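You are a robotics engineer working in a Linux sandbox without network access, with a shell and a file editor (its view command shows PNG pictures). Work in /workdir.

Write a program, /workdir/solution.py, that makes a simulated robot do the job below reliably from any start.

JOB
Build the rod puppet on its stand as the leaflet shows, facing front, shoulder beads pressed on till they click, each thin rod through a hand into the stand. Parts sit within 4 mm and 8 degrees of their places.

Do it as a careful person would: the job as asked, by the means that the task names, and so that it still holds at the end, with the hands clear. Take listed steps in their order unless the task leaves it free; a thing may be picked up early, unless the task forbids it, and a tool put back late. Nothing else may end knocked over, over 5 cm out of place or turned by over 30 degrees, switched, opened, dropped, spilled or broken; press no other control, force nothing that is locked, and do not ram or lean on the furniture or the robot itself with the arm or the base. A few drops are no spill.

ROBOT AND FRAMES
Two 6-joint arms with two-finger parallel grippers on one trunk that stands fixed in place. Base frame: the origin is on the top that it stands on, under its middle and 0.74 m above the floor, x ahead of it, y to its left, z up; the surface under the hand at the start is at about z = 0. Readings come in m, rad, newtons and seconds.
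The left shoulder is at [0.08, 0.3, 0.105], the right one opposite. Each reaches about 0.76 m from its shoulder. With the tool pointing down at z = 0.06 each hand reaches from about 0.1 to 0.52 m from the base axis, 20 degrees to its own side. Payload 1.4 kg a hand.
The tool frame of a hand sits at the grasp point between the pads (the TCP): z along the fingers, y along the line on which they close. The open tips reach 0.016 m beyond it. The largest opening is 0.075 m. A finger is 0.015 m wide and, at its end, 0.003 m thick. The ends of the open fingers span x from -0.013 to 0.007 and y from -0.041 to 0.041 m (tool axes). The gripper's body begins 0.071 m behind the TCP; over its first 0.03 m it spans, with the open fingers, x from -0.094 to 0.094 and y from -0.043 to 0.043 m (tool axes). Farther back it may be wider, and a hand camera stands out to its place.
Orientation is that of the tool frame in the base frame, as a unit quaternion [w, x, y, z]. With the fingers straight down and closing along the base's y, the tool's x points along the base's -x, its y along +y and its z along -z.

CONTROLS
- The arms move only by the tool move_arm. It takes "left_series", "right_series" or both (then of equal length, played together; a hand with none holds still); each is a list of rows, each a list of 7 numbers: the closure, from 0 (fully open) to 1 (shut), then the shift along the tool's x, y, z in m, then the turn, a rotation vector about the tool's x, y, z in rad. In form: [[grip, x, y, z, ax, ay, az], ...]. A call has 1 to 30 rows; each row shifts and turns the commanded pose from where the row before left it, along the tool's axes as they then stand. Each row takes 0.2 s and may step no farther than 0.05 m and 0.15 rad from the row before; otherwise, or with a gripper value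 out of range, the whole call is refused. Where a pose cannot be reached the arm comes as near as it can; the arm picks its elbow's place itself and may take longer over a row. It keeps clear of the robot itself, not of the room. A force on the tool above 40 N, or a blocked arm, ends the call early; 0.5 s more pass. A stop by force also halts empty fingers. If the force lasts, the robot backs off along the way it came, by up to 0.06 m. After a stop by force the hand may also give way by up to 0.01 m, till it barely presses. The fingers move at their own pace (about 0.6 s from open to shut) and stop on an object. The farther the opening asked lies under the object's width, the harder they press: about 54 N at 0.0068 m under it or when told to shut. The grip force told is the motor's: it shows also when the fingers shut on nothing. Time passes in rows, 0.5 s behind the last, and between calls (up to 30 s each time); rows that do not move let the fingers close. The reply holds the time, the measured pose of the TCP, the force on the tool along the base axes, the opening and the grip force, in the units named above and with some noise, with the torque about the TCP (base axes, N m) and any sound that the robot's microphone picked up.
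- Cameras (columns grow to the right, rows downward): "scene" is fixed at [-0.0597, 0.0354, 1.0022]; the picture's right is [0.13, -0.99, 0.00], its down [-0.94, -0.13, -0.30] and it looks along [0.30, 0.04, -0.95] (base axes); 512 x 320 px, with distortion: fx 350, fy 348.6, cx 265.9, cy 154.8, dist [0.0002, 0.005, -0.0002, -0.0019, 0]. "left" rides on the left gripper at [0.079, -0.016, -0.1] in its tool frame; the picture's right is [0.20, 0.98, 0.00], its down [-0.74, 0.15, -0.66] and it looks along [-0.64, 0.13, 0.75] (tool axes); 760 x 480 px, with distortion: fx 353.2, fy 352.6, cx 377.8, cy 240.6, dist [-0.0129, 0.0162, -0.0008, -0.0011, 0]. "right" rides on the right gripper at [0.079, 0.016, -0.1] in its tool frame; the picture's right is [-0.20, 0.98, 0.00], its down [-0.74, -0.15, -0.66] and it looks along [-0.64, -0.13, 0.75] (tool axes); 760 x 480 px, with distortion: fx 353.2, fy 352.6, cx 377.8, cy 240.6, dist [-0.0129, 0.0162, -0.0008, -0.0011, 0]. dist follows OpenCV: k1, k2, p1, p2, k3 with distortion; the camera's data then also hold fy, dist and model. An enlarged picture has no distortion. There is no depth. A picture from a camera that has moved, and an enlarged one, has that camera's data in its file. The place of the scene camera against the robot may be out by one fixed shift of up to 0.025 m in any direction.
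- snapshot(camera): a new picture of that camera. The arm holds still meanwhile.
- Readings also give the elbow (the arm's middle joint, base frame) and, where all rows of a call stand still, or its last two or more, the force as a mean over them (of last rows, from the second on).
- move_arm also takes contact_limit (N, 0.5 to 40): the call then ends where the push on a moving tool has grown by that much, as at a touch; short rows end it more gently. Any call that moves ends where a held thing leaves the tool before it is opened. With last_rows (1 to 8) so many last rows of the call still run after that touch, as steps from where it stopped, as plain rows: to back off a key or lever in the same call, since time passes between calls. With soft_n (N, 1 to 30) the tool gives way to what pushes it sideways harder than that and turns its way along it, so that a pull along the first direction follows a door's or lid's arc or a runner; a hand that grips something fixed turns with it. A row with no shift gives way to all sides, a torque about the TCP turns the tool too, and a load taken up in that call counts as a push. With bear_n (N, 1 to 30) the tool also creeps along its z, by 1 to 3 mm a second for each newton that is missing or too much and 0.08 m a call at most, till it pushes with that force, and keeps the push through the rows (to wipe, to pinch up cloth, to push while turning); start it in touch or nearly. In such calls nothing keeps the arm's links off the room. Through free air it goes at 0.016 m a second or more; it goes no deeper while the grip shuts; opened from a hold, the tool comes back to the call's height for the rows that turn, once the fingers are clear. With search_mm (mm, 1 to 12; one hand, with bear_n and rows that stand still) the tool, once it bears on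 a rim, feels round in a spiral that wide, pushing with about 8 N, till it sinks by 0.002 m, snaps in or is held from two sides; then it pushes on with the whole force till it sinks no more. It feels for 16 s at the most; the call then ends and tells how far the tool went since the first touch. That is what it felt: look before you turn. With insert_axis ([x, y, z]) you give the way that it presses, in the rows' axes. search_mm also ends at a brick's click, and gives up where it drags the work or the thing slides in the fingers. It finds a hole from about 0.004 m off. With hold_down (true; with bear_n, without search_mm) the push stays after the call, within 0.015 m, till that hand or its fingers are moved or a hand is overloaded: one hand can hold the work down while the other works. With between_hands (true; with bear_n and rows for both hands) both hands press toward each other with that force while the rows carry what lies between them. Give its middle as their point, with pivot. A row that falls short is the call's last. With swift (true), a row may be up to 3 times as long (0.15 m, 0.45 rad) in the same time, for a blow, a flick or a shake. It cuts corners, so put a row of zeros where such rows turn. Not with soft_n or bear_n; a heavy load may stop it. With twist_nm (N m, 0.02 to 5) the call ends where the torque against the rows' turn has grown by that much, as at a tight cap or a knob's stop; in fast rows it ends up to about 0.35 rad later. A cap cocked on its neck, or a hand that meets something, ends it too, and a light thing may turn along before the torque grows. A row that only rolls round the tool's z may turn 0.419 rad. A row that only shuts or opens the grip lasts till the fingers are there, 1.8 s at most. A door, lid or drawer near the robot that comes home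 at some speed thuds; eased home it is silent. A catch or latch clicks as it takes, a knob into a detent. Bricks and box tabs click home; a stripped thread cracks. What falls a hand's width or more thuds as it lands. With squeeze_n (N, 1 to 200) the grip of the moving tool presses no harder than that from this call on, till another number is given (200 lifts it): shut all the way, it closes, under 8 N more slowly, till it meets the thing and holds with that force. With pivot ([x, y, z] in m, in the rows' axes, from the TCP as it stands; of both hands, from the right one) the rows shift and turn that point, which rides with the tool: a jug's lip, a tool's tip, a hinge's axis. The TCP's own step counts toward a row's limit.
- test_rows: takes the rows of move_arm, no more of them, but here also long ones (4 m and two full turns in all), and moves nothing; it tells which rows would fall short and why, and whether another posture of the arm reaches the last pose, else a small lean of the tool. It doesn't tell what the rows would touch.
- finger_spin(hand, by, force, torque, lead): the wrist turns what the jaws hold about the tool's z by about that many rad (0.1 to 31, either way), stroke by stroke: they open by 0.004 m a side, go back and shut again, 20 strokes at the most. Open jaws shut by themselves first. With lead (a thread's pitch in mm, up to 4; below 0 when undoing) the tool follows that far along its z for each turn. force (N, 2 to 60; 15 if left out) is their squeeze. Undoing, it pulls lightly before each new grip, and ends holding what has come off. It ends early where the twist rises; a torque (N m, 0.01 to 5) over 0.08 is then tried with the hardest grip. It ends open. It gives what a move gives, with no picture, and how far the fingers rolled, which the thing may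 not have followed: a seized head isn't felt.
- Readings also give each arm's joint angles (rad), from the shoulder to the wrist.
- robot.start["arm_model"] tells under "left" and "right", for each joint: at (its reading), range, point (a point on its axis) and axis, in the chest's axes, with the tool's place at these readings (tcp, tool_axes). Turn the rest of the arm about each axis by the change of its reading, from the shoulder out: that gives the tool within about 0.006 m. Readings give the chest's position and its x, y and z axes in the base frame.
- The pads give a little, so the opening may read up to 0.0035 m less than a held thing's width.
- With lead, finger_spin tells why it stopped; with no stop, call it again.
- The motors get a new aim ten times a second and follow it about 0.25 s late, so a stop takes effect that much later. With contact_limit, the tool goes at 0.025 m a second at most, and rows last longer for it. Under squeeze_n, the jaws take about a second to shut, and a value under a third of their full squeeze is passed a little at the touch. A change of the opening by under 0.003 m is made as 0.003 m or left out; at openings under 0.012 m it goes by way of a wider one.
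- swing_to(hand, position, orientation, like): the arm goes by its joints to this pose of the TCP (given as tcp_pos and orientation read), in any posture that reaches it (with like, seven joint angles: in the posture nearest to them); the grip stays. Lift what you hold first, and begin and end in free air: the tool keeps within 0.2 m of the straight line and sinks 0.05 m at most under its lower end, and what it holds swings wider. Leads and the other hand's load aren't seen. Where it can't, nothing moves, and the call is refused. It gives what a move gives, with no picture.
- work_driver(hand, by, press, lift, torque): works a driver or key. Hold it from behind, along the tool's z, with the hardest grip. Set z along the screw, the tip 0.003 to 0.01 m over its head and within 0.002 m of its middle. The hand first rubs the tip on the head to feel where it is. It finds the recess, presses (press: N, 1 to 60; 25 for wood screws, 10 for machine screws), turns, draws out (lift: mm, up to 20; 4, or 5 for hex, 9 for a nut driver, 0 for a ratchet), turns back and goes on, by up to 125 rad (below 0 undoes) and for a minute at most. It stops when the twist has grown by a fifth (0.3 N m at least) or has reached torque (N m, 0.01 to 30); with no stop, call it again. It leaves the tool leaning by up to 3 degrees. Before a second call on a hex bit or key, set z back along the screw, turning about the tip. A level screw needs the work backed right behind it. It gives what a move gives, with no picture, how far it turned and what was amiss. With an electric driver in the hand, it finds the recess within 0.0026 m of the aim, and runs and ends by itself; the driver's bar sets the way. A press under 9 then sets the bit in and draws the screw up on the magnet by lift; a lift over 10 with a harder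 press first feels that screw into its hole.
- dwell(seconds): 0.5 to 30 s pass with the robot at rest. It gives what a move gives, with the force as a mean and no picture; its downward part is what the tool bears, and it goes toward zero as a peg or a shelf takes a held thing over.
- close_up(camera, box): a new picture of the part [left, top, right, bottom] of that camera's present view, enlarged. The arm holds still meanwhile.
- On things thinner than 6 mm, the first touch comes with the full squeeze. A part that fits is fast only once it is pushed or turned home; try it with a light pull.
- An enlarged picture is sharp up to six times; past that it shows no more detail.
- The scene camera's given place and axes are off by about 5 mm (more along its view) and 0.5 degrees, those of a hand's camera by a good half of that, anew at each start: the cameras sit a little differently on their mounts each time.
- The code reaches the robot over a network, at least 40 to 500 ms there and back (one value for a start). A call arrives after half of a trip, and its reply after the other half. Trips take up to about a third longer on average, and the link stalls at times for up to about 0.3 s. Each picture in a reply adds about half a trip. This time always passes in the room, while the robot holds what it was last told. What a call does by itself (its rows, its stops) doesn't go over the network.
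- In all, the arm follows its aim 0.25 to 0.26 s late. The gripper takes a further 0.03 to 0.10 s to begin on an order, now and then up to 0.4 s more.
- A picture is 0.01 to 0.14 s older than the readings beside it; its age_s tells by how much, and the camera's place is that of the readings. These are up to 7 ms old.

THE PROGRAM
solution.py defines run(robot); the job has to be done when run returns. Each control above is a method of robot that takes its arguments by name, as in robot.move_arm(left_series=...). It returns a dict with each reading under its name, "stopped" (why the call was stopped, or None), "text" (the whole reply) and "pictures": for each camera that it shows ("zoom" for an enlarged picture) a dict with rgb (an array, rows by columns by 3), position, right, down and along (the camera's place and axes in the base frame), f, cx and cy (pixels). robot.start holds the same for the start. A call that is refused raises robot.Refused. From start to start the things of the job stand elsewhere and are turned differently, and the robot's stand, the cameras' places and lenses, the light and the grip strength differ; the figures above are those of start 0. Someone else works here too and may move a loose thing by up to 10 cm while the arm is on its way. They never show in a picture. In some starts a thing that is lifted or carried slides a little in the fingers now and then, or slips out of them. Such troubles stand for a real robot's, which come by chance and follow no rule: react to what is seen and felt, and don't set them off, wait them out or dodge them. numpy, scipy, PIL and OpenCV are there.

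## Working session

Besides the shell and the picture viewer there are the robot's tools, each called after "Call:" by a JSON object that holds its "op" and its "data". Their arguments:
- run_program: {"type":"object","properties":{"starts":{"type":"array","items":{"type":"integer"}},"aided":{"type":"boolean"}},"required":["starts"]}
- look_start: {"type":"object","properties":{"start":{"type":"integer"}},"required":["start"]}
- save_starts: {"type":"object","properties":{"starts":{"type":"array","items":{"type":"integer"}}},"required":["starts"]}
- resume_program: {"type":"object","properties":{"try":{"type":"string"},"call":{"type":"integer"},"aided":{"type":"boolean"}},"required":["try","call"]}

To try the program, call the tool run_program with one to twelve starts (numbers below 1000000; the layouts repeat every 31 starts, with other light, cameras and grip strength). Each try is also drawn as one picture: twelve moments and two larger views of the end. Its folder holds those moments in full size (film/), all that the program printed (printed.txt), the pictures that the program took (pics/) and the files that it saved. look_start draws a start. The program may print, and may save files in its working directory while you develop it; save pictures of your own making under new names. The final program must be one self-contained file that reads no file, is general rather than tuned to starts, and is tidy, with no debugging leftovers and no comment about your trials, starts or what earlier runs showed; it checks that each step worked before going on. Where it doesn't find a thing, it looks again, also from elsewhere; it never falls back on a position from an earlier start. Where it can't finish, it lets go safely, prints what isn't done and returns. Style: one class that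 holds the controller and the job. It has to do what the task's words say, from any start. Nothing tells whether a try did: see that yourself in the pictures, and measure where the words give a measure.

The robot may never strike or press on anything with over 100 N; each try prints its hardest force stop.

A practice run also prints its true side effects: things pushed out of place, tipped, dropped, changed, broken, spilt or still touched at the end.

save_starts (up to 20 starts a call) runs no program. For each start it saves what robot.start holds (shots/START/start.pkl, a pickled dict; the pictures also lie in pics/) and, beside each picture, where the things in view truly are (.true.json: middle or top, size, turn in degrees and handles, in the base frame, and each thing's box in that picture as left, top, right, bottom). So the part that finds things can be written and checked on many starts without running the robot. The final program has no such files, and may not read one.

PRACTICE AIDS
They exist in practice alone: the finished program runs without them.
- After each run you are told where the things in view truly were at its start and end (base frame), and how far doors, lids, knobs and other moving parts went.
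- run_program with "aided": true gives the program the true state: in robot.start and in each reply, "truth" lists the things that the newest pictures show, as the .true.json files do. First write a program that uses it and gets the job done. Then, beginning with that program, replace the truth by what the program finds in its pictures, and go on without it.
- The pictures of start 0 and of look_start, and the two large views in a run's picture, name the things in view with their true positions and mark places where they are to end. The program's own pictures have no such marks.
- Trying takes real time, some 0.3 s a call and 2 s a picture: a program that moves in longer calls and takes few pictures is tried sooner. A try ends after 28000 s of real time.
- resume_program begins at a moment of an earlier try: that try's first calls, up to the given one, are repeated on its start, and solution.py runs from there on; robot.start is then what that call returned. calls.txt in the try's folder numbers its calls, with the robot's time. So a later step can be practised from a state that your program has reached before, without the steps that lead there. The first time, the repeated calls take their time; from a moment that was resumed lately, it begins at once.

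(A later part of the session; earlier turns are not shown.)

Call:
{"op": "run_program", "data": {"starts": [48,146,47,54,49,51,52,56,57,73,43,76]}}

```text
start 48: the program ran to its end; ended at 1276 s after 798 calls; force stops 0; side effects: none; picture: runs/026_start48/film.png
truly, at the start (base frame, m): thick main rod middle [0.425, -0.138, 0.101], turned -110.0 degrees; batik puppet skirt middle [0.246, 0.054, 0.039], turned 170.0 degrees; red sash ring middle [0.24, 0.239, 0.007], turned 115.0 degrees; green puppet torso middle [0.321, 0.503, 0.027], turned 95.0 degrees; blue collar middle [0.203, 0.154, 0.006], turned 63.0 degrees; white-faced puppet head middle [0.387, 0.409, 0.036], turned 16.0 degrees; gold puppet crown middle [0.527, 0.411, 0.021], turned 29.0 degrees; red-cuffed puppet arm middle [0.279, -0.141, 0.054], turned -124.0 degrees; thin hand rod middle [0.399, -0.211, 0.07], turned -110.0 degrees; blue-cuffed puppet arm middle [0.227, -0.217, 0.054], turned -124.0 degrees; thin hand rod middle [0.375, -0.277, 0.07], turned -110.0 degrees; rod holder middle [0.395, -0.207, 0.013], turned -110.0 degrees; arm holder middle [0.261, -0.184, 0.042], turned -124.0 degrees; white paint tin middle [0.604, -0.414, 0.025], turned -59.0 degrees; red paint tin middle [0.639, -0.353, 0.025], turned -99.0 degrees; puppet leaflet middle [0.656, 0.009, 0.133], turned -99.0 degrees
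truly, at the end (base frame, m): batik puppet skirt middle [0.381, 0.054, 0.065], turned 139.0 degrees; red sash ring middle [0.381, 0.054, 0.111], turned 154.0 degrees; green puppet torso middle [0.38, 0.054, 0.144], turned -103.0 degrees; blue collar middle [0.38, 0.054, 0.174], turned -9.0 degrees; white-faced puppet head middle [0.382, 0.054, 0.216], turned -100.0 degrees; gold puppet crown middle [0.379, 0.054, 0.261], turned -31.0 degrees; red-cuffed puppet arm middle [0.367, 0.094, 0.133], turned -104.0 degrees; thin hand rod middle [0.345, 0.102, 0.07], turned -79.0 degrees; blue-cuffed puppet arm middle [0.352, 0.022, 0.133], turned -100.0 degrees; thin hand rod middle [0.329, 0.023, 0.07], turned -79.0 degrees; red shoulder bead middle [0.374, 0.025, 0.171], turned 16.0 degrees; arm holder middle [0.262, -0.183, 0.042], turned -124.0 degrees; rod holder middle [0.395, -0.207, 0.013], turned -110.0 degrees
done

start 146: the program ran to its end; ended at 1337 s after 785 calls; force stops 0; side effects: none; picture: runs/026_start146/film.png
truly, at the start (base frame, m): thick main rod middle [0.367, -0.29, 0.101], turned -114.0 degrees; batik puppet skirt middle [0.394, 0.102, 0.039], turned 91.0 degrees; red sash ring middle [0.299, 0.084, 0.007], turned -29.0 degrees; green puppet torso middle [0.48, 0.179, 0.027], turned -35.0 degrees; white-faced puppet head middle [0.37, 0.233, 0.036], turned -123.0 degrees; gold puppet crown middle [0.316, 0.395, 0.021], turned -1.0 degrees; red-cuffed puppet arm middle [0.282, -0.229, 0.054], turned -117.0 degrees; thin hand rod middle [0.336, -0.361, 0.07], turned -114.0 degrees; blue-cuffed puppet arm middle [0.24, -0.311, 0.054], turned -118.0 degrees; thin hand rod middle [0.308, -0.425, 0.07], turned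 -114.0 degrees; rod holder middle [0.332, -0.357, 0.013], turned -114.0 degrees; arm holder middle [0.269, -0.274, 0.042], turned -117.0 degrees; red paint tin middle [0.604, -0.459, 0.025], turned -99.0 degrees; puppet leaflet middle [0.621, -0.097, 0.133], turned -99.0 degrees; white paint tin middle [0.568, -0.52, 0.025], turned -59.0 degrees
truly, at the end (base frame, m): red sash ring middle [0.345, -0.052, 0.111], turned -47.0 degrees; green puppet torso middle [0.345, -0.051, 0.144], turned -100.0 degrees; blue collar middle [0.345, -0.051, 0.174], turned 157.0 degrees; white-faced puppet head middle [0.347, -0.051, 0.216], turned -100.0 degrees; gold puppet crown middle [0.344, -0.051, 0.261], turned -21.0 degrees; red-cuffed puppet arm middle [0.33, -0.012, 0.133], turned -102.0 degrees; blue-cuffed puppet arm middle [0.318, -0.083, 0.133], turned -98.0 degrees; red shoulder bead middle [0.35, -0.023, 0.171], turned -141.0 degrees; arm holder middle [0.269, -0.273, 0.042], turned -117.0 degrees; rod holder middle [0.333, -0.357, 0.013], turned -114.0 degrees
done

start 47: the program ran to its end; ended at 1423 s after 832 calls; force stops 0; side effects: none; picture: runs/026_start47/film.png
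truly, at the start (base frame, m): thick main rod middle [0.508, -0.173, 0.101], turned -48.0 degrees; batik puppet skirt middle [0.298, 0.222, 0.039], turned 41.0 degrees; red sash ring middle [0.291, 0.141, 0.007], turned 158.0 degrees; green puppet torso middle [0.137, 0.226, 0.027], turned -80.0 degrees; white-faced puppet head middle [0.194, 0.131, 0.036], turned 25.0 degrees; gold puppet crown middle [0.227, 0.375, 0.021], turned 149.0 degrees; red-cuffed puppet arm middle [0.416, -0.2, 0.054], turned -87.0 degrees; thin hand rod middle [0.56, -0.23, 0.07], turned -48.0 degrees; blue-cuffed puppet arm middle [0.42, -0.292, 0.054], turned -88.0 degrees; thin hand rod middle [0.607, -0.281, 0.07], turned -48.0 degrees; red shoulder bead middle [0.389, -0.358, 0.008], turned -23.0 degrees; red shoulder bead middle [0.54, -0.37, 0.008], turned 73.0 degrees; arm holder middle [0.427, -0.246, 0.042], turned -87.0 degrees; rod holder middle [0.554, -0.231, 0.013], turned -48.0 degrees; puppet leaflet middle [0.558, 0.12, 0.133], turned -54.0 degrees; white paint tin middle [0.82, -0.216, 0.025], turned -14.0 degrees
truly, at the end (base frame, m): batik puppet skirt middle [0.331, -0.042, 0.065], turned 47.0 degrees; red sash ring middle [0.331, -0.042, 0.111], turned -158.0 degrees; green puppet torso middle [0.331, -0.042, 0.144], turned -54.0 degrees; blue collar middle [0.331, -0.042, 0.174], turned -62.0 degrees; white-faced puppet head middle [0.332, -0.041, 0.216], turned -56.0 degrees; gold puppet crown middle [0.33, -0.043, 0.261], turned 3.0 degrees; red-cuffed puppet arm middle [0.292, -0.025, 0.133], turned -57.0 degrees; thin hand rod middle [0.271, -0.036, 0.07], turned -45.0 degrees; blue-cuffed puppet arm middle [0.335, -0.084, 0.133], turned -52.0 degrees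; thin hand rod middle [0.318, -0.101, 0.07], turned 7.0 degrees; red shoulder bead middle [0.314, -0.019, 0.171], turned -31.0 degrees; red shoulder bead middle [0.348, -0.065, 0.171], turned 177.0 degrees; arm holder middle [0.426, -0.246, 0.042], turned -87.0 degrees
done

start 54: the program ran to its end; ended at 1499 s after 605 calls; force stops 0; side effects: none; picture: runs/026_start54/film.png
truly, at the start (base frame, m): thick main rod middle [0.45, -0.298, 0.101], turned -53.0 degrees; batik puppet skirt middle [0.175, -0.305, 0.039], turned 101.0 degrees; red sash ring middle [0.142, -0.114, 0.007], turned 79.0 degrees; green puppet torso middle [0.078, 0.11, 0.027], turned -22.0 degrees; blue collar middle [0.086, -0.001, 0.006], turned 132.0 degrees; white-faced puppet head middle [-0.114, 0.013, 0.036], turned 170.0 degrees; gold puppet crown middle [0.052, -0.125, 0.021], turned 85.0 degrees; red-cuffed puppet arm middle [0.24, -0.41, 0.054], turned -23.0 degrees; thin hand rod middle [0.497, -0.359, 0.07], turned -53.0 degrees; blue-cuffed puppet arm middle [0.325, -0.447, 0.054], turned -24.0 degrees; thin hand rod middle [0.539, -0.415, 0.07], turned -53.0 degrees; red shoulder bead middle [0.372, -0.603, 0.008], turned -78.0 degrees; arm holder middle [0.286, -0.42, 0.042], turned -23.0 degrees; puppet leaflet middle [0.508, -0.03, 0.133], turned -54.0 degrees; rod holder middle [0.491, -0.36, 0.013], turned -53.0 degrees
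truly, at the end (base frame, m): thick main rod middle [0.281, -0.192, 0.101], turned -9.0 degrees; batik puppet skirt middle [0.281, -0.192, 0.065], turned 139.0 degrees; red sash ring middle [0.281, -0.192, 0.111], turned -24.0 degrees; green puppet torso middle [0.281, -0.192, 0.145], turned -54.0 degrees; blue collar middle [0.281, -0.192, 0.174], turned -52.0 degrees; white-faced puppet head middle [-0.114, 0.013, 0.036], turned 170.0 degrees; red-cuffed puppet arm middle [0.242, -0.173, 0.133], turned -62.0 degrees; thin hand rod middle [0.497, -0.359, 0.07], turned -53.0 degrees; blue-cuffed puppet arm middle [0.282, -0.231, 0.133], turned -61.0 degrees; thin hand rod middle [0.539, -0.415, 0.07], turned -53.0 degrees; red shoulder bead middle [0.264, -0.168, 0.171], turned -54.0 degrees; red shoulder bead middle [0.298, -0.215, 0.171], turned -97.0 degrees; arm holder middle [0.287, -0.419, 0.042], turned -24.0 degrees; rod holder middle [0.491, -0.36, 0.013], turned -53.0 degrees
['collar'] NoWay('the right arm finds no clear way')

start 49: the program ran to its end; ended at 1629 s after 778 calls; force stops 0; side effects: none; picture: runs/026_start49/film.png
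truly, at the start (base frame, m): thick main rod middle [0.399, -0.263, 0.101], turned -96.0 degrees; batik puppet skirt middle [0.37, 0.371, 0.039], turned 162.0 degrees; red sash ring middle [0.177, -0.053, 0.007], turned 150.0 degrees; green puppet torso middle [0.171, 0.151, 0.027], turned 59.0 degrees; blue collar middle [0.323, 0.146, 0.006], turned -12.0 degrees; white-faced puppet head middle [0.211, 0.079, 0.036], turned 94.0 degrees; gold puppet crown middle [0.604, 0.334, 0.021], turned 49.0 degrees; red-cuffed puppet arm middle [0.243, -0.205, 0.054], turned -101.0 degrees; thin hand rod middle [0.39, -0.34, 0.07], turned -96.0 degrees; blue-cuffed puppet arm middle [0.224, -0.295, 0.054], turned -102.0 degrees; thin hand rod middle [0.382, -0.405, 0.07], turned -96.0 degrees; rod holder middle [0.385, -0.337, 0.013], turned -96.0 degrees; arm holder middle [0.243, -0.252, 0.042], turned -101.0 degrees; white paint tin middle [0.568, -0.52, 0.025], turned -59.0 degrees; red paint tin middle [0.604, -0.459, 0.025], turned -99.0 degrees; puppet leaflet middle [0.621, -0.097, 0.133], turned -99.0 degrees
truly, at the end (base frame, m): batik puppet skirt middle [0.345, -0.052, 0.065], turned 152.0 degrees; red sash ring middle [0.346, -0.052, 0.111], turned 170.0 degrees; green puppet torso middle [0.346, -0.052, 0.144], turned -100.0 degrees; blue collar middle [0.346, -0.052, 0.174], turned -51.0 degrees; white-faced puppet head middle [0.348, -0.051, 0.216], turned -99.0 degrees; gold puppet crown middle [0.346, -0.051, 0.261], turned 0.0 degrees; red-cuffed puppet arm middle [0.331, -0.013, 0.133], turned -101.0 degrees; thin hand rod middle [0.309, -0.006, 0.07], turned -89.0 degrees; blue-cuffed puppet arm middle [0.319, -0.084, 0.133], turned -97.0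 degrees; thin hand rod middle [0.296, -0.085, 0.07], turned -39.0 degrees; red shoulder bead middle [0.351, -0.023, 0.171], turned 73.0 degrees; arm holder middle [0.243, -0.252, 0.042], turned -102.0 degrees; rod holder middle [0.385, -0.337, 0.013], turned -96.0 degrees
done

start 51: the program ran to its end; ended at 1580 s after 847 calls; force stops 0; side effects: none; picture: runs/026_start51/film.png
truly, at the start (base frame, m): thick main rod middle [0.316, -0.18, 0.101], turned -87.0 degrees; batik puppet skirt middle [0.182, -0.01, 0.039], turned 113.0 degrees; red sash ring middle [0.458, 0.295, 0.007], turned -23.0 degrees; green puppet torso middle [0.356, 0.347, 0.027], turned -105.0 degrees; blue collar middle [0.291, 0.226, 0.006], turned -71.0 degrees; white-faced puppet head middle [0.222, 0.172, 0.036], turned 67.0 degrees; gold puppet crown middle [0.504, 0.438, 0.021], turned -103.0 degrees; red-cuffed puppet arm middle [0.203, -0.159, 0.054], turned -135.0 degrees; thin hand rod middle [0.32, -0.257, 0.07], turned -87.0 degrees; blue-cuffed puppet arm middle [0.137, -0.224, 0.054], turned -136.0 degrees; thin hand rod middle [0.324, -0.327, 0.07], turned -87.0 degrees; rod holder middle [0.315, -0.255, 0.013], turned -87.0 degrees; red paint tin middle [0.568, -0.353, 0.025], turned -99.0 degrees; white paint tin middle [0.533, -0.414, 0.025], turned -59.0 degrees; arm holder middle [0.177, -0.198, 0.042], turned -135.0 degrees; puppet leaflet middle [0.573, -0.013, 0.133], turned -103.0 degrees
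truly, at the end (base frame, m): batik puppet skirt middle [0.31, 0.054, 0.065], turned -175.0 degrees; red sash ring middle [0.31, 0.054, 0.111], turned -72.0 degrees; green puppet torso middle [0.309, 0.054, 0.144], turned -99.0 degrees; blue collar middle [0.309, 0.054, 0.174], turned -39.0 degrees; white-faced puppet head middle [0.312, 0.054, 0.216], turned -98.0 degrees; gold puppet crown middle [0.31, 0.054, 0.261], turned -173.0 degrees; red-cuffed puppet arm middle [0.294, 0.094, 0.133], turned -102.0 degrees; thin hand rod middle [0.273, 0.101, 0.07], turned -109.0 degrees; blue-cuffed puppet arm middle [0.282, 0.021, 0.132], turned -96.0 degrees; thin hand rod middle [0.26, 0.02, 0.07], turned -40.0 degrees; red shoulder bead middle [0.314, 0.083, 0.171], turned -42.0 degrees; rod holder middle [0.315, -0.255, 0.013], turned -87.0 degrees; arm holder middle [0.179, -0.195, 0.042], turned -136.0 degrees; white paint tin middle [0.533, -0.414, 0.025], turned -59.0 degrees
done

start 52: the program ran to its end; ended at 1420 s after 735 calls; force stops 0; side effects: none; picture: runs/026_start52/film.png
truly, at the start (base frame, m): thick main rod middle [0.503, -0.286, 0.101], turned -59.0 degrees; batik puppet skirt middle [0.139, 0.183, 0.039], turned -110.0 degrees; red sash ring middle [0.191, -0.089, 0.007], turned 129.0 degrees; green puppet torso middle [0.305, 0.052, 0.027], turned -85.0 degrees; blue collar middle [0.178, 0.041, 0.006], turned 10.0 degrees; white-faced puppet head middle [0.02, 0.126, 0.036], turned 51.0 degrees; gold puppet crown middle [0.205, -0.18, 0.021], turned -167.0 degrees; red-cuffed puppet arm middle [0.385, -0.35, 0.054], turned -87.0 degrees; thin hand rod middle [0.543, -0.352, 0.07], turned -59.0 degrees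; blue-cuffed puppet arm middle [0.389, -0.442, 0.054], turned -88.0 degrees; thin hand rod middle [0.579, -0.412, 0.07], turned -59.0 degrees; red shoulder bead middle [0.389, -0.546, 0.008], turned 124.0 degrees; red shoulder bead middle [0.494, -0.593, 0.008], turned 76.0 degrees; arm holder middle [0.396, -0.395, 0.042], turned -87.0 degrees; puppet leaflet middle [0.558, 0.02, 0.133], turned -54.0 degrees; rod holder middle [0.537, -0.353, 0.013], turned -59.0 degrees
truly, at the end (base frame, m): thick main rod middle [0.331, -0.142, 0.101], turned -42.0 degrees; batik puppet skirt middle [0.331, -0.141, 0.065], turned -120.0 degrees; red sash ring middle [0.331, -0.141, 0.111], turned 29.0 degrees; green puppet torso middle [0.331, -0.142, 0.144], turned -56.0 degrees; blue collar middle [0.331, -0.141, 0.174], turned -55.0 degrees; white-faced puppet head middle [0.333, -0.14, 0.216], turned -57.0 degrees; gold puppet crown middle [0.331, -0.142, 0.261], turned 116.0 degrees; red-cuffed puppet arm middle [0.293, -0.124, 0.133], turned -57.0 degrees; thin hand rod middle [0.272, -0.135, 0.07], turned -34.0 degrees; blue-cuffed puppet arm middle [0.334, -0.185, 0.133], turned -51.0 degrees; thin hand rod middle [0.319, -0.201, 0.07], turned -3.0 degrees; red shoulder bead middle [0.315, -0.118, 0.171], turned 164.0 degrees; red shoulder bead middle [0.347, -0.166, 0.171], turned 166.0 degrees; arm holder middle [0.398, -0.394, 0.042], turned -87.0 degrees; rod holder middle [0.538, -0.352, 0.013], turned -59.0 degrees
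done

start 56: the simulator could not run this start; take another

start 57: the program ran to its end; ended at 1412 s after 860 calls; force stops 0; side effects: none; picture: runs/026_start57/film.png
truly, at the start (base frame, m): thick main rod middle [0.379, -0.133, 0.101], turned -98.0 degrees; batik puppet skirt middle [0.422, 0.254, 0.039], turned -6.0 degrees; red sash ring middle [0.46, 0.469, 0.007], turned 2.0 degrees; green puppet torso middle [0.346, 0.504, 0.027], turned -105.0 degrees; blue collar middle [0.208, 0.086, 0.006], turned 142.0 degrees; white-faced puppet head middle [0.271, 0.172, 0.036], turned 138.0 degrees; gold puppet crown middle [0.333, 0.336, 0.021], turned 53.0 degrees; red-cuffed puppet arm middle [0.133, -0.045, 0.054], turned -103.0 degrees; thin hand rod middle [0.368, -0.21, 0.07], turned -98.0 degrees; blue-cuffed puppet arm middle [0.112, -0.134, 0.054], turned -103.0 degrees; thin hand rod middle [0.358, -0.28, 0.07], turned -98.0 degrees; rod holder middle [0.363, -0.207, 0.013], turned -98.0 degrees; white paint tin middle [0.568, -0.379, 0.025], turned -59.0 degrees; red paint tin middle [0.604, -0.318, 0.025], turned -99.0 degrees; puppet leaflet middle [0.614, 0.042, 0.133], turned -98.0 degrees; arm holder middle [0.131, -0.091, 0.042], turned -103.0 degrees
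truly, at the end (base frame, m): batik puppet skirt middle [0.345, 0.089, 0.065], turned 52.0 degrees; red sash ring middle [0.345, 0.088, 0.111], turned -61.0 degrees; green puppet torso middle [0.345, 0.088, 0.144], turned -98.0 degrees; blue collar middle [0.345, 0.088, 0.174], turned 112.0 degrees; white-faced puppet head middle [0.347, 0.088, 0.216], turned -100.0 degrees; gold puppet crown middle [0.344, 0.088, 0.261], turned 54.0 degrees; red-cuffed puppet arm middle [0.329, 0.128, 0.133], turned -103.0 degrees; thin hand rod middle [0.308, 0.136, 0.07], turned -70.0 degrees; blue-cuffed puppet arm middle [0.318, 0.057, 0.132], turned -100.0 degrees; thin hand rod middle [0.295, 0.058, 0.07], turned -60.0 degrees; rod holder middle [0.363, -0.207, 0.013], turned -98.0 degrees; arm holder middle [0.132, -0.092, 0.042], turned -103.0 degrees; white paint tin middle [0.568, -0.379, 0.025], turned -59.0 degrees
done

start 73: the program ran to its end; ended at 1429 s after 857 calls; force stops 0; side effects: none; picture: runs/026_start73/film.png
truly, at the start (base frame, m): thick main rod middle [0.377, -0.11, 0.101], turned -100.0 degrees; batik puppet skirt middle [0.177, 0.141, 0.039], turned 168.0 degrees; red sash ring middle [0.252, 0.388, 0.007], turned -16.0 degrees; green puppet torso middle [0.543, 0.432, 0.027], turned -168.0 degrees; blue collar middle [0.44, 0.505, 0.006], turned -54.0 degrees; white-faced puppet head middle [0.376, 0.35, 0.036], turned -40.0 degrees; gold puppet crown middle [0.268, 0.545, 0.021], turned 3.0 degrees; red-cuffed puppet arm middle [0.179, -0.094, 0.054], turned -87.0 degrees; thin hand rod middle [0.363, -0.187, 0.07], turned -101.0 degrees; blue-cuffed puppet arm middle [0.183, -0.186, 0.054], turned -88.0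 degrees; thin hand rod middle [0.35, -0.256, 0.07], turned -101.0 degrees; rod holder middle [0.358, -0.183, 0.013], turned -100.0 degrees; white paint tin middle [0.568, -0.379, 0.025], turned -59.0 degrees; red paint tin middle [0.604, -0.318, 0.025], turned -99.0 degrees; arm holder middle [0.19, -0.139, 0.042], turned -87.0 degrees; puppet leaflet middle [0.621, 0.044, 0.133], turned -99.0 degrees
truly, at the end (base frame, m): batik puppet skirt middle [0.346, 0.09, 0.065], turned -152.0 degrees; red sash ring middle [0.346, 0.09, 0.111], turned -145.0 degrees; green puppet torso middle [0.346, 0.09, 0.144], turned -99.0 degrees; blue collar middle [0.345, 0.091, 0.174], turned -125.0 degrees; white-faced puppet head middle [0.348, 0.09, 0.216], turned -101.0 degrees; gold puppet crown middle [0.346, 0.091, 0.261], turned -119.0 degrees; red-cuffed puppet arm middle [0.33, 0.13, 0.132], turned -102.0 degrees; thin hand rod middle [0.308, 0.137, 0.07], turned -80.0 degrees; blue-cuffed puppet arm middle [0.319, 0.059, 0.133], turned -100.0 degrees; thin hand rod middle [0.295, 0.059, 0.07], turned -70.0 degrees; arm holder middle [0.192, -0.139, 0.042], turned -88.0 degrees; rod holder middle [0.358, -0.183, 0.013], turned -101.0 degrees; white paint tin middle [0.568, -0.379, 0.025], turned -59.0 degrees
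done

start 43: the program ran to its end; ended at 1328 s after 802 calls; force stops 0; side effects: none; picture: runs/026_start43/film.png
truly, at the start (base frame, m): thick main rod middle [0.409, -0.11, 0.101], turned -113.0 degrees; batik puppet skirt middle [0.54, 0.395, 0.039], turned -41.0 degrees; red sash ring middle [0.451, 0.224, 0.007], turned 119.0 degrees; green puppet torso middle [0.19, 0.123, 0.027], turned -46.0 degrees; blue collar middle [0.321, 0.515, 0.006], turned 178.0 degrees; white-faced puppet head middle [0.208, 0.537, 0.036], turned 145.0 degrees; gold puppet crown middle [0.287, 0.256, 0.021], turned 3.0 degrees; red-cuffed puppet arm middle [0.21, -0.114, 0.054], turned -119.0 degrees; thin hand rod middle [0.379, -0.181, 0.07], turned -113.0 degrees; blue-cuffed puppet arm middle [0.165, -0.194, 0.054], turned -120.0 degrees; thin hand rod middle [0.351, -0.245, 0.07], turned -113.0 degrees; red shoulder bead middle [0.173, -0.293, 0.008], turned -133.0 degrees; red shoulder bead middle [0.25, -0.283, 0.008], turned -111.0 degrees; rod holder middle [0.375, -0.177, 0.013], turned -113.0 degrees; white paint tin middle [0.568, -0.379, 0.025], turned -59.0 degrees; red paint tin middle [0.604, -0.318, 0.025], turned -99.0 degrees
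truly, at the end (base frame, m): batik puppet skirt middle [0.346, 0.089, 0.065], turned -110.0 degrees; red sash ring middle [0.346, 0.089, 0.111], turned 90.0 degrees; green puppet torso middle [0.345, 0.088, 0.144], turned -100.0 degrees; blue collar middle [0.345, 0.088, 0.174], turned 89.0 degrees; white-faced puppet head middle [0.347, 0.089, 0.216], turned -100.0 degrees; gold puppet crown middle [0.345, 0.089, 0.261], turned -87.0 degrees; red-cuffed puppet arm middle [0.331, 0.129, 0.133], turned -104.0 degrees; thin hand rod middle [0.309, 0.137, 0.07], turned -79.0 degrees; blue-cuffed puppet arm middle [0.317, 0.057, 0.133], turned -99.0 degrees; thin hand rod middle [0.294, 0.057, 0.07], turned -89.0 degrees; red shoulder bead middle [0.35, 0.117, 0.171], turned 87.0 degrees; red shoulder bead middle [0.34, 0.06, 0.171], turned -137.0 degrees; arm holder middle [0.195, -0.158, 0.042], turned -120.0 degrees; rod holder middle [0.375, -0.177, 0.013], turned -113.0 degrees; white paint tin middle [0.568, -0.379, 0.025], turned -59.0 degrees
done

start 76: the program ran to its end; ended at 1227 s after 771 calls; force stops 0; side effects: none; picture: runs/026_start76/film.png
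truly, at the start (base frame, m): thick main rod middle [0.407, -0.205, 0.101], turned -122.0 degrees; batik puppet skirt middle [0.171, 0.381, 0.039], turned 121.0 degrees; red sash ring middle [0.189, 0.127, 0.007], turned 172.0 degrees; green puppet torso middle [0.573, 0.329, 0.027], turned 45.0 degrees; blue collar middle [0.236, 0.215, 0.006], turned -115.0 degrees; white-faced puppet head middle [0.44, 0.242, 0.036], turned -139.0 degrees; gold puppet crown middle [0.341, 0.232, 0.021], turned -168.0 degrees; red-cuffed puppet arm middle [0.156, -0.085, 0.054], turned -102.0 degrees; thin hand rod middle [0.365, -0.271, 0.07], turned -122.0 degrees; blue-cuffed puppet arm middle [0.136, -0.175, 0.054], turned -103.0 degrees; thin hand rod middle [0.328, -0.33, 0.07], turned -122.0 degrees; rod holder middle [0.362, -0.266, 0.013], turned -122.0 degrees; red paint tin middle [0.604, -0.388, 0.025], turned -99.0 degrees; arm holder middle [0.155, -0.132, 0.042], turned -102.0 degrees; puppet leaflet middle [0.621, -0.026, 0.133], turned -99.0 degrees
truly, at the end (base frame, m): batik puppet skirt middle [0.346, 0.019, 0.065], turned 98.0 degrees; red sash ring middle [0.346, 0.018, 0.111], turned 123.0 degrees; green puppet torso middle [0.345, 0.018, 0.144], turned -99.0 degrees; blue collar middle [0.345, 0.018, 0.174], turned -75.0 degrees; white-faced puppet head middle [0.347, 0.019, 0.216], turned -100.0 degrees; gold puppet crown middle [0.344, 0.019, 0.261], turned 112.0 degrees; red-cuffed puppet arm middle [0.33, 0.058, 0.133], turned -102.0 degrees; thin hand rod middle [0.308, 0.065, 0.07], turned -80.0 degrees; blue-cuffed puppet arm middle [0.318, -0.014, 0.133], turned -99.0 degrees; thin hand rod middle [0.294, -0.014, 0.07], turned -79.0 degrees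; red shoulder bead middle [0.35, 0.047, 0.171], turned 26.0 degrees; rod holder middle [0.362, -0.266, 0.013], turned -122.0 degrees; arm holder middle [0.157, -0.131, 0.042], turned -102.0 degrees
done
```

```bash
cd /workdir; grep -n "STEP a head" runs/026_start54/log.txt; sed -n '/STEP a head/,$p' runs/026_start54/log.txt | cut -c1-200 | head -60; grep -h "SETBACK\|STOPPED\|REFUSED" runs/026*/log.txt | cut -c10-120 | sort | uniq -c | sort -rn; sed -n '/STEP a head/,/STEP a crown/p' runs/025_start23/log.txt | grep "plan\|SETB"
```

```text
298: 576 1238 === STEP a head cpu 106
 576 1238 === STEP a head cpu 106
 582 1259 plan head right tilt 12 w10 cost 10.8 at(-124 25 -0) spot(148 -26) 
 583 1264 SETBACK pick NoWay the right arm finds no clear way
 584 1264 plan head right tilt 12 w10 cost 10.4 at(-124 25 -0) spot(125 -81) 
 585 1283 SETBACK pick NoWay the right arm finds no clear way
 586 1283 plan head right tilt 12 w10 cost 10.5 at(-124 25 -0) spot(133 -54) 
 587 1302 SETBACK pick NoWay the right arm finds no clear way
 588 1302 plan head right tilt 12 w10 cost 10.5 at(-124 25 -0) spot(137 -55) 
 589 1322 SETBACK pick NoWay the right arm finds no clear way
 590 1322 plan head right tilt 12 w10 cost 10.7 at(-124 25 -0) spot(154 -50) 
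 591 1342 SETBACK pick NoWay the right arm finds no clear way
 592 1342 plan head right tilt 12 w10 cost 10.9 at(-124 25 -0) spot(154 -21) 
 593 1362 SETBACK pick NoWay the right arm finds no clear way
 594 1362 plan head right tilt 12 w10 cost 10.5 at(-124 25 -0) spot(131 -62) 
 595 1382 SETBACK pick NoWay the right arm finds no clear way
 596 1382 plan head right tilt 12 w10 cost 11.0 at(-124 25 -0) spot(177 -30) 
 597 1401 SETBACK pick NoWay the right arm finds no clear way
 598 1401 plan head right tilt 12 w10 cost 10.7 at(-124 25 -0) spot(168 -61) 
 599 1421 SETBACK pick NoWay the right arm finds no clear way
 600 1421 plan head right tilt 12 w10 cost 10.6 at(-124 25 -0) spot(150 -59) 
 601 1448 SETBACK pick NoWay the right arm finds no clear way
 602 1448 plan head right tilt 12 w10 cost 11.1 at(-124 25 -0) spot(257 -17) 
 603 1473 SETBACK pick NoWay the right arm finds no clear way
 604 1473 plan head right tilt 12 w10 cost 10.5 at(-124 25 -0) spot(131 -77) 
 605 1499 SETBACK pick NoWay the right arm finds no clear way
 605 1499 ERROR [('build', 2374), ('persist', 2359), ('add_part', 2328), ('fetch', 2314), ('pick', 1995), ('travel', 1457)] NoWay('the right arm finds no clear way')
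     12  SETBACK pick NoWay the right arm finds no clear way
      3  SETBACK plan Setback no arm can take the second bead
      3  SETBACK pick Setback the left arm was stopped
      3  SETBACK measure Setback the main rod is not seen
      1  STOPPED stopped in row 6 (left hand): the held thing left the tool; the commanded pose is now the measured one
      1  STOPPED stopped in row 5 (left hand): the held thing left the tool; the commanded pose is now the measured one
      1  SETBACK plan Setback no arm can take the first bead
      1  SETBACK pick Missing the skirt is not where it was
      1  SETBACK pick Missing the bead is not where it was
 663 1166 plan head left tilt -42 w10 cost 11.8 at(-104 29 -0) spot(167 23) 
 695 1237 plan head right tilt -48 w10 cost 4.2 at(165 23 0)  
```

View /workdir/runs/026_start54/film.png

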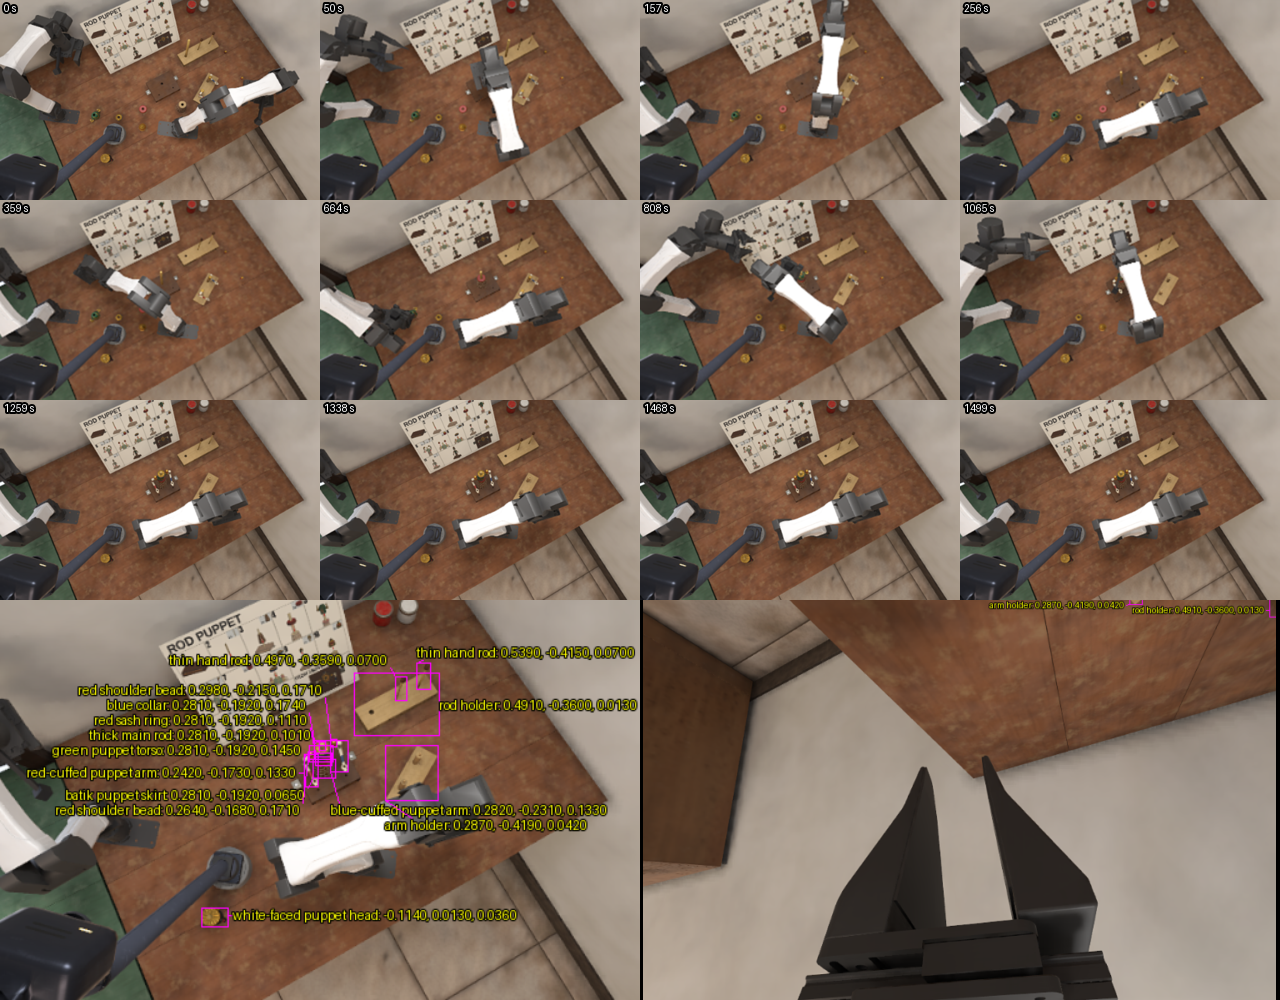

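```bash
cd /workdir; for f in $(grep -l "STOPPED\|was stopped\|is not seen" runs/026*/log.txt); do echo "== $f"; grep -B4 -A5 "STOPPED\|was stopped\|is not seen" $f | cut -c1-190 | head -70; done
```

```text
== runs/026_start43/log.txt
 348  598 home blue arm top (0.0 -0.0) h 0.0 yaw -5.4 | yaws 7 4 3 | true 
 348  598 === STEP a first bead cpu 71
 353  611 plan first bead left tilt -48 w14 cost 9.6 at(180 -283 -0)  
 357  623 TEXT left hand out of reach, approached as far as the arm can: row 5 (row 5: the arm would meet the other arm; short by 0.007 m and 0.017 rad)
 357  623 SETBACK pick Setback the left arm was stopped
 361  633 plan first bead right tilt 12 w14 cost 9.9 at(180 -283 -0) spot(187 21) 
 366  643   fit r bead s62/85 d(-0.2 0.0 -0.0) r(-0.0 0.0 -0.0)
 370  646   fit r bead s64/84 d(-0.1 0.0 -0.0) r(-0.0 0.0 -0.0)
 374  652 picked op 12.5 off (-0.3 0.0 0.2)
 382  669   fit r bead s68/44 d(-0.4 0.5 -0.2) r(0.5 0.1 0.0)
== runs/026_start48/log.txt
 368  600 === STEP a first bead cpu 76
 373  614 SETBACK plan Setback no arm can take the first bead
 374  614 plan first bead left tilt -48 w14 cost 15.7 at(130 -260 -0)  
 377  635 TEXT left hand out of reach, approached as far as the arm can: row 30 (row 30: the arm would meet the other arm; short by 0.008 m and 0.017 rad)
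 377  635 SETBACK pick Setback the left arm was stopped
 381  646 plan first bead right tilt 29 w14 cost 15.7 at(130 -260 -0) spot(133 14) 
 386  660   fit r bead s55/59 d(-0.3 -0.0 -0.0) r(-0.0 0.0 -0.0)
 390  663   fit r bead s61/85 d(-0.2 -0.1 -0.0) r(0.0 -0.0 0.0)
 392  666 picked op 12.5 off (0.8 0.0 0.7)
 399  677   fit r bead s57/42 d(0.3 -0.1 -0.4) r(1.1 0.9 0.0)
== runs/026_start51/log.txt
 540 1001   fit l head s67/260 d(0.3 0.1 0.3) r(-0.0 0.0 0.4)
 544 1006   fit l head s56/260 d(0.2 0.1 0.3) r(-0.0 -0.0 0.4)
 544 1006   fit l head s57/260 d(-0.5 -0.0 1.1) r(0.0 0.0 0.5)
 546 1010 picked op 8.5 off (1.1 -0.0 0.4)
 548 1014 STOPPED stopped in row 5 (left hand): the held thing left the tool; the commanded pose is now the measured one
 549 1016 FORGET head
 569 1023 find head False ('0.42', '(233 151 -0)')
 574 1056 explore 1 [('right', True), ('right', 0)]
 574 1056 find head True ('0.47', '(233 152 0)')
 577 1090 plan head left tilt -18 w10 cost 9.3 at(233 152 0) spot(233 152) 
== runs/026_start54/log.txt
 127  292   fit l skirt s69/157 d(-1.1 1.8 1.1) r(1.5 1.1 0.0)
 127  292   fit l skirt s68/159 d(-1.0 1.5 1.7) r(1.2 1.1 0.0)
 130  299   fit l main rod s0/0 d(0.0 0.0 0.0) r(0.0 0.0 0.0) skirt s73/169 d(-1.3 0.7 0.8) r(0.6 1.2 0.0)
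 130  299   fit l main rod s0/0 d(0.0 0.0 0.0) r(0.0 0.0 0.0) skirt s73/169 d(-1.4 1.1 0.8) r(1.0 1.4 0.0)
 130  299 SETBACK measure Setback the main rod is not seen
 131  299   fit l skirt s77/160 d(-1.7 1.3 0.5) r(1.2 1.6 0.0)
 134  304   fit l main rod s0/0 d(0.0 0.0 0.0) r(0.0 0.0 0.0) skirt s72/169 d(-1.5 1.1 0.3) r(0.9 1.3 0.0)
 134  304   fit l main rod s0/0 d(0.0 0.0 0.0) r(0.0 0.0 0.0) skirt s72/169 d(-1.8 1.7 0.3) r(1.5 1.6 0.0)
 134  304 SETBACK measure Setback the main rod is not seen
 135  304   fit l skirt s74/161 d(-1.7 1.3 0.2) r(1.2 1.5 0.0)
 135  304   fit l skirt s74/161 d(-1.8 1.7 0.2) r(1.6 1.6 0.0)
 138  309   fit l main rod s0/0 d(0.0 0.0 0.0) r(0.0 0.0 0.0) skirt s75/169 d(-1.7 1.4 0.1) r(1.1 1.4 0.0)
 138  309 SETBACK measure Setback the main rod is not seen
 142  317   fit l skirt s65/163 d(0.1 -1.1 0.1) r(-0.9 -0.2 -0.0)
 142  317   fit l skirt s65/161 d(-0.6 -1.5 0.1) r(-1.1 0.2 0.0)
 143  322   carry 0.0 (-0.8 0.3 -1.7) F (-3 -2 2) op 37.6
 144  324   carry 0.0 (0.6 0.5 2.1) F (-1 4 1) op 37.6
 144  324 let go
== runs/026_start57/log.txt
 571  938 plan head left tilt -48 w10 cost 4.2 at(132 103 -0)  
 577  949   fit l head s77/172 d(-0.6 -0.3 0.4) r(-0.0 -0.0 -2.2)
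 581  953   fit l head s71/185 d(-0.1 0.4 0.3) r(0.0 0.0 -0.2)
 584  957 picked op 8.6 off (0.9 0.0 0.5)
 587  963 STOPPED stopped in row 6 (left hand): the held thing left the tool; the commanded pose is now the measured one
 587  963 FORGET head
 609  973 find head True ('0.72', '(132 109 -0)')
 609  973 plan head left tilt -42 w10 cost 4.3 at(132 109 -0)  
 614 1000   fit l head s84/198 d(0.2 -0.8 0.3) r(0.0 0.0 -0.7)
 618 1004   fit l head s82/217 d(-0.2 0.3 0.3) r(-0.0 0.0 -0.7)
== runs/026_start73/log.txt
 410  713 plan first bead left tilt -35 w14 cost 8.0 at(134 -226 -0)  
 416  723   fit l bead s84/95 d(-0.1 0.0 0.0) r(0.0 0.0 -0.0)
 420  727   fit l bead s82/91 d(-0.0 -0.3 0.1) r(0.0 -0.0 -0.0)
 421  729 TEXT left hand out of reach, approached as far as the arm can: row 5 (row 5: the arm would meet the other arm; short by 0.003 m and 0.0 rad)
 421  729 SETBACK pick Setback the left arm was stopped
 427  743 plan first bead right tilt 18 w14 cost 11.9 at(134 -226 -0) spot(148 47) 
 432  754   fit r bead s60/85 d(0.2 0.0 -0.0) r(0.0 0.0 0.0)
 436  757   fit r bead s63/85 d(0.0 0.0 -0.0) r(0.0 0.0 0.0)
 440  763 picked op 12.3 off (1.3 0.0 0.0)
 448  777   fit r bead s65/51 d(0.5 -0.0 -0.3) r(0.7 0.2 -0.0)
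```

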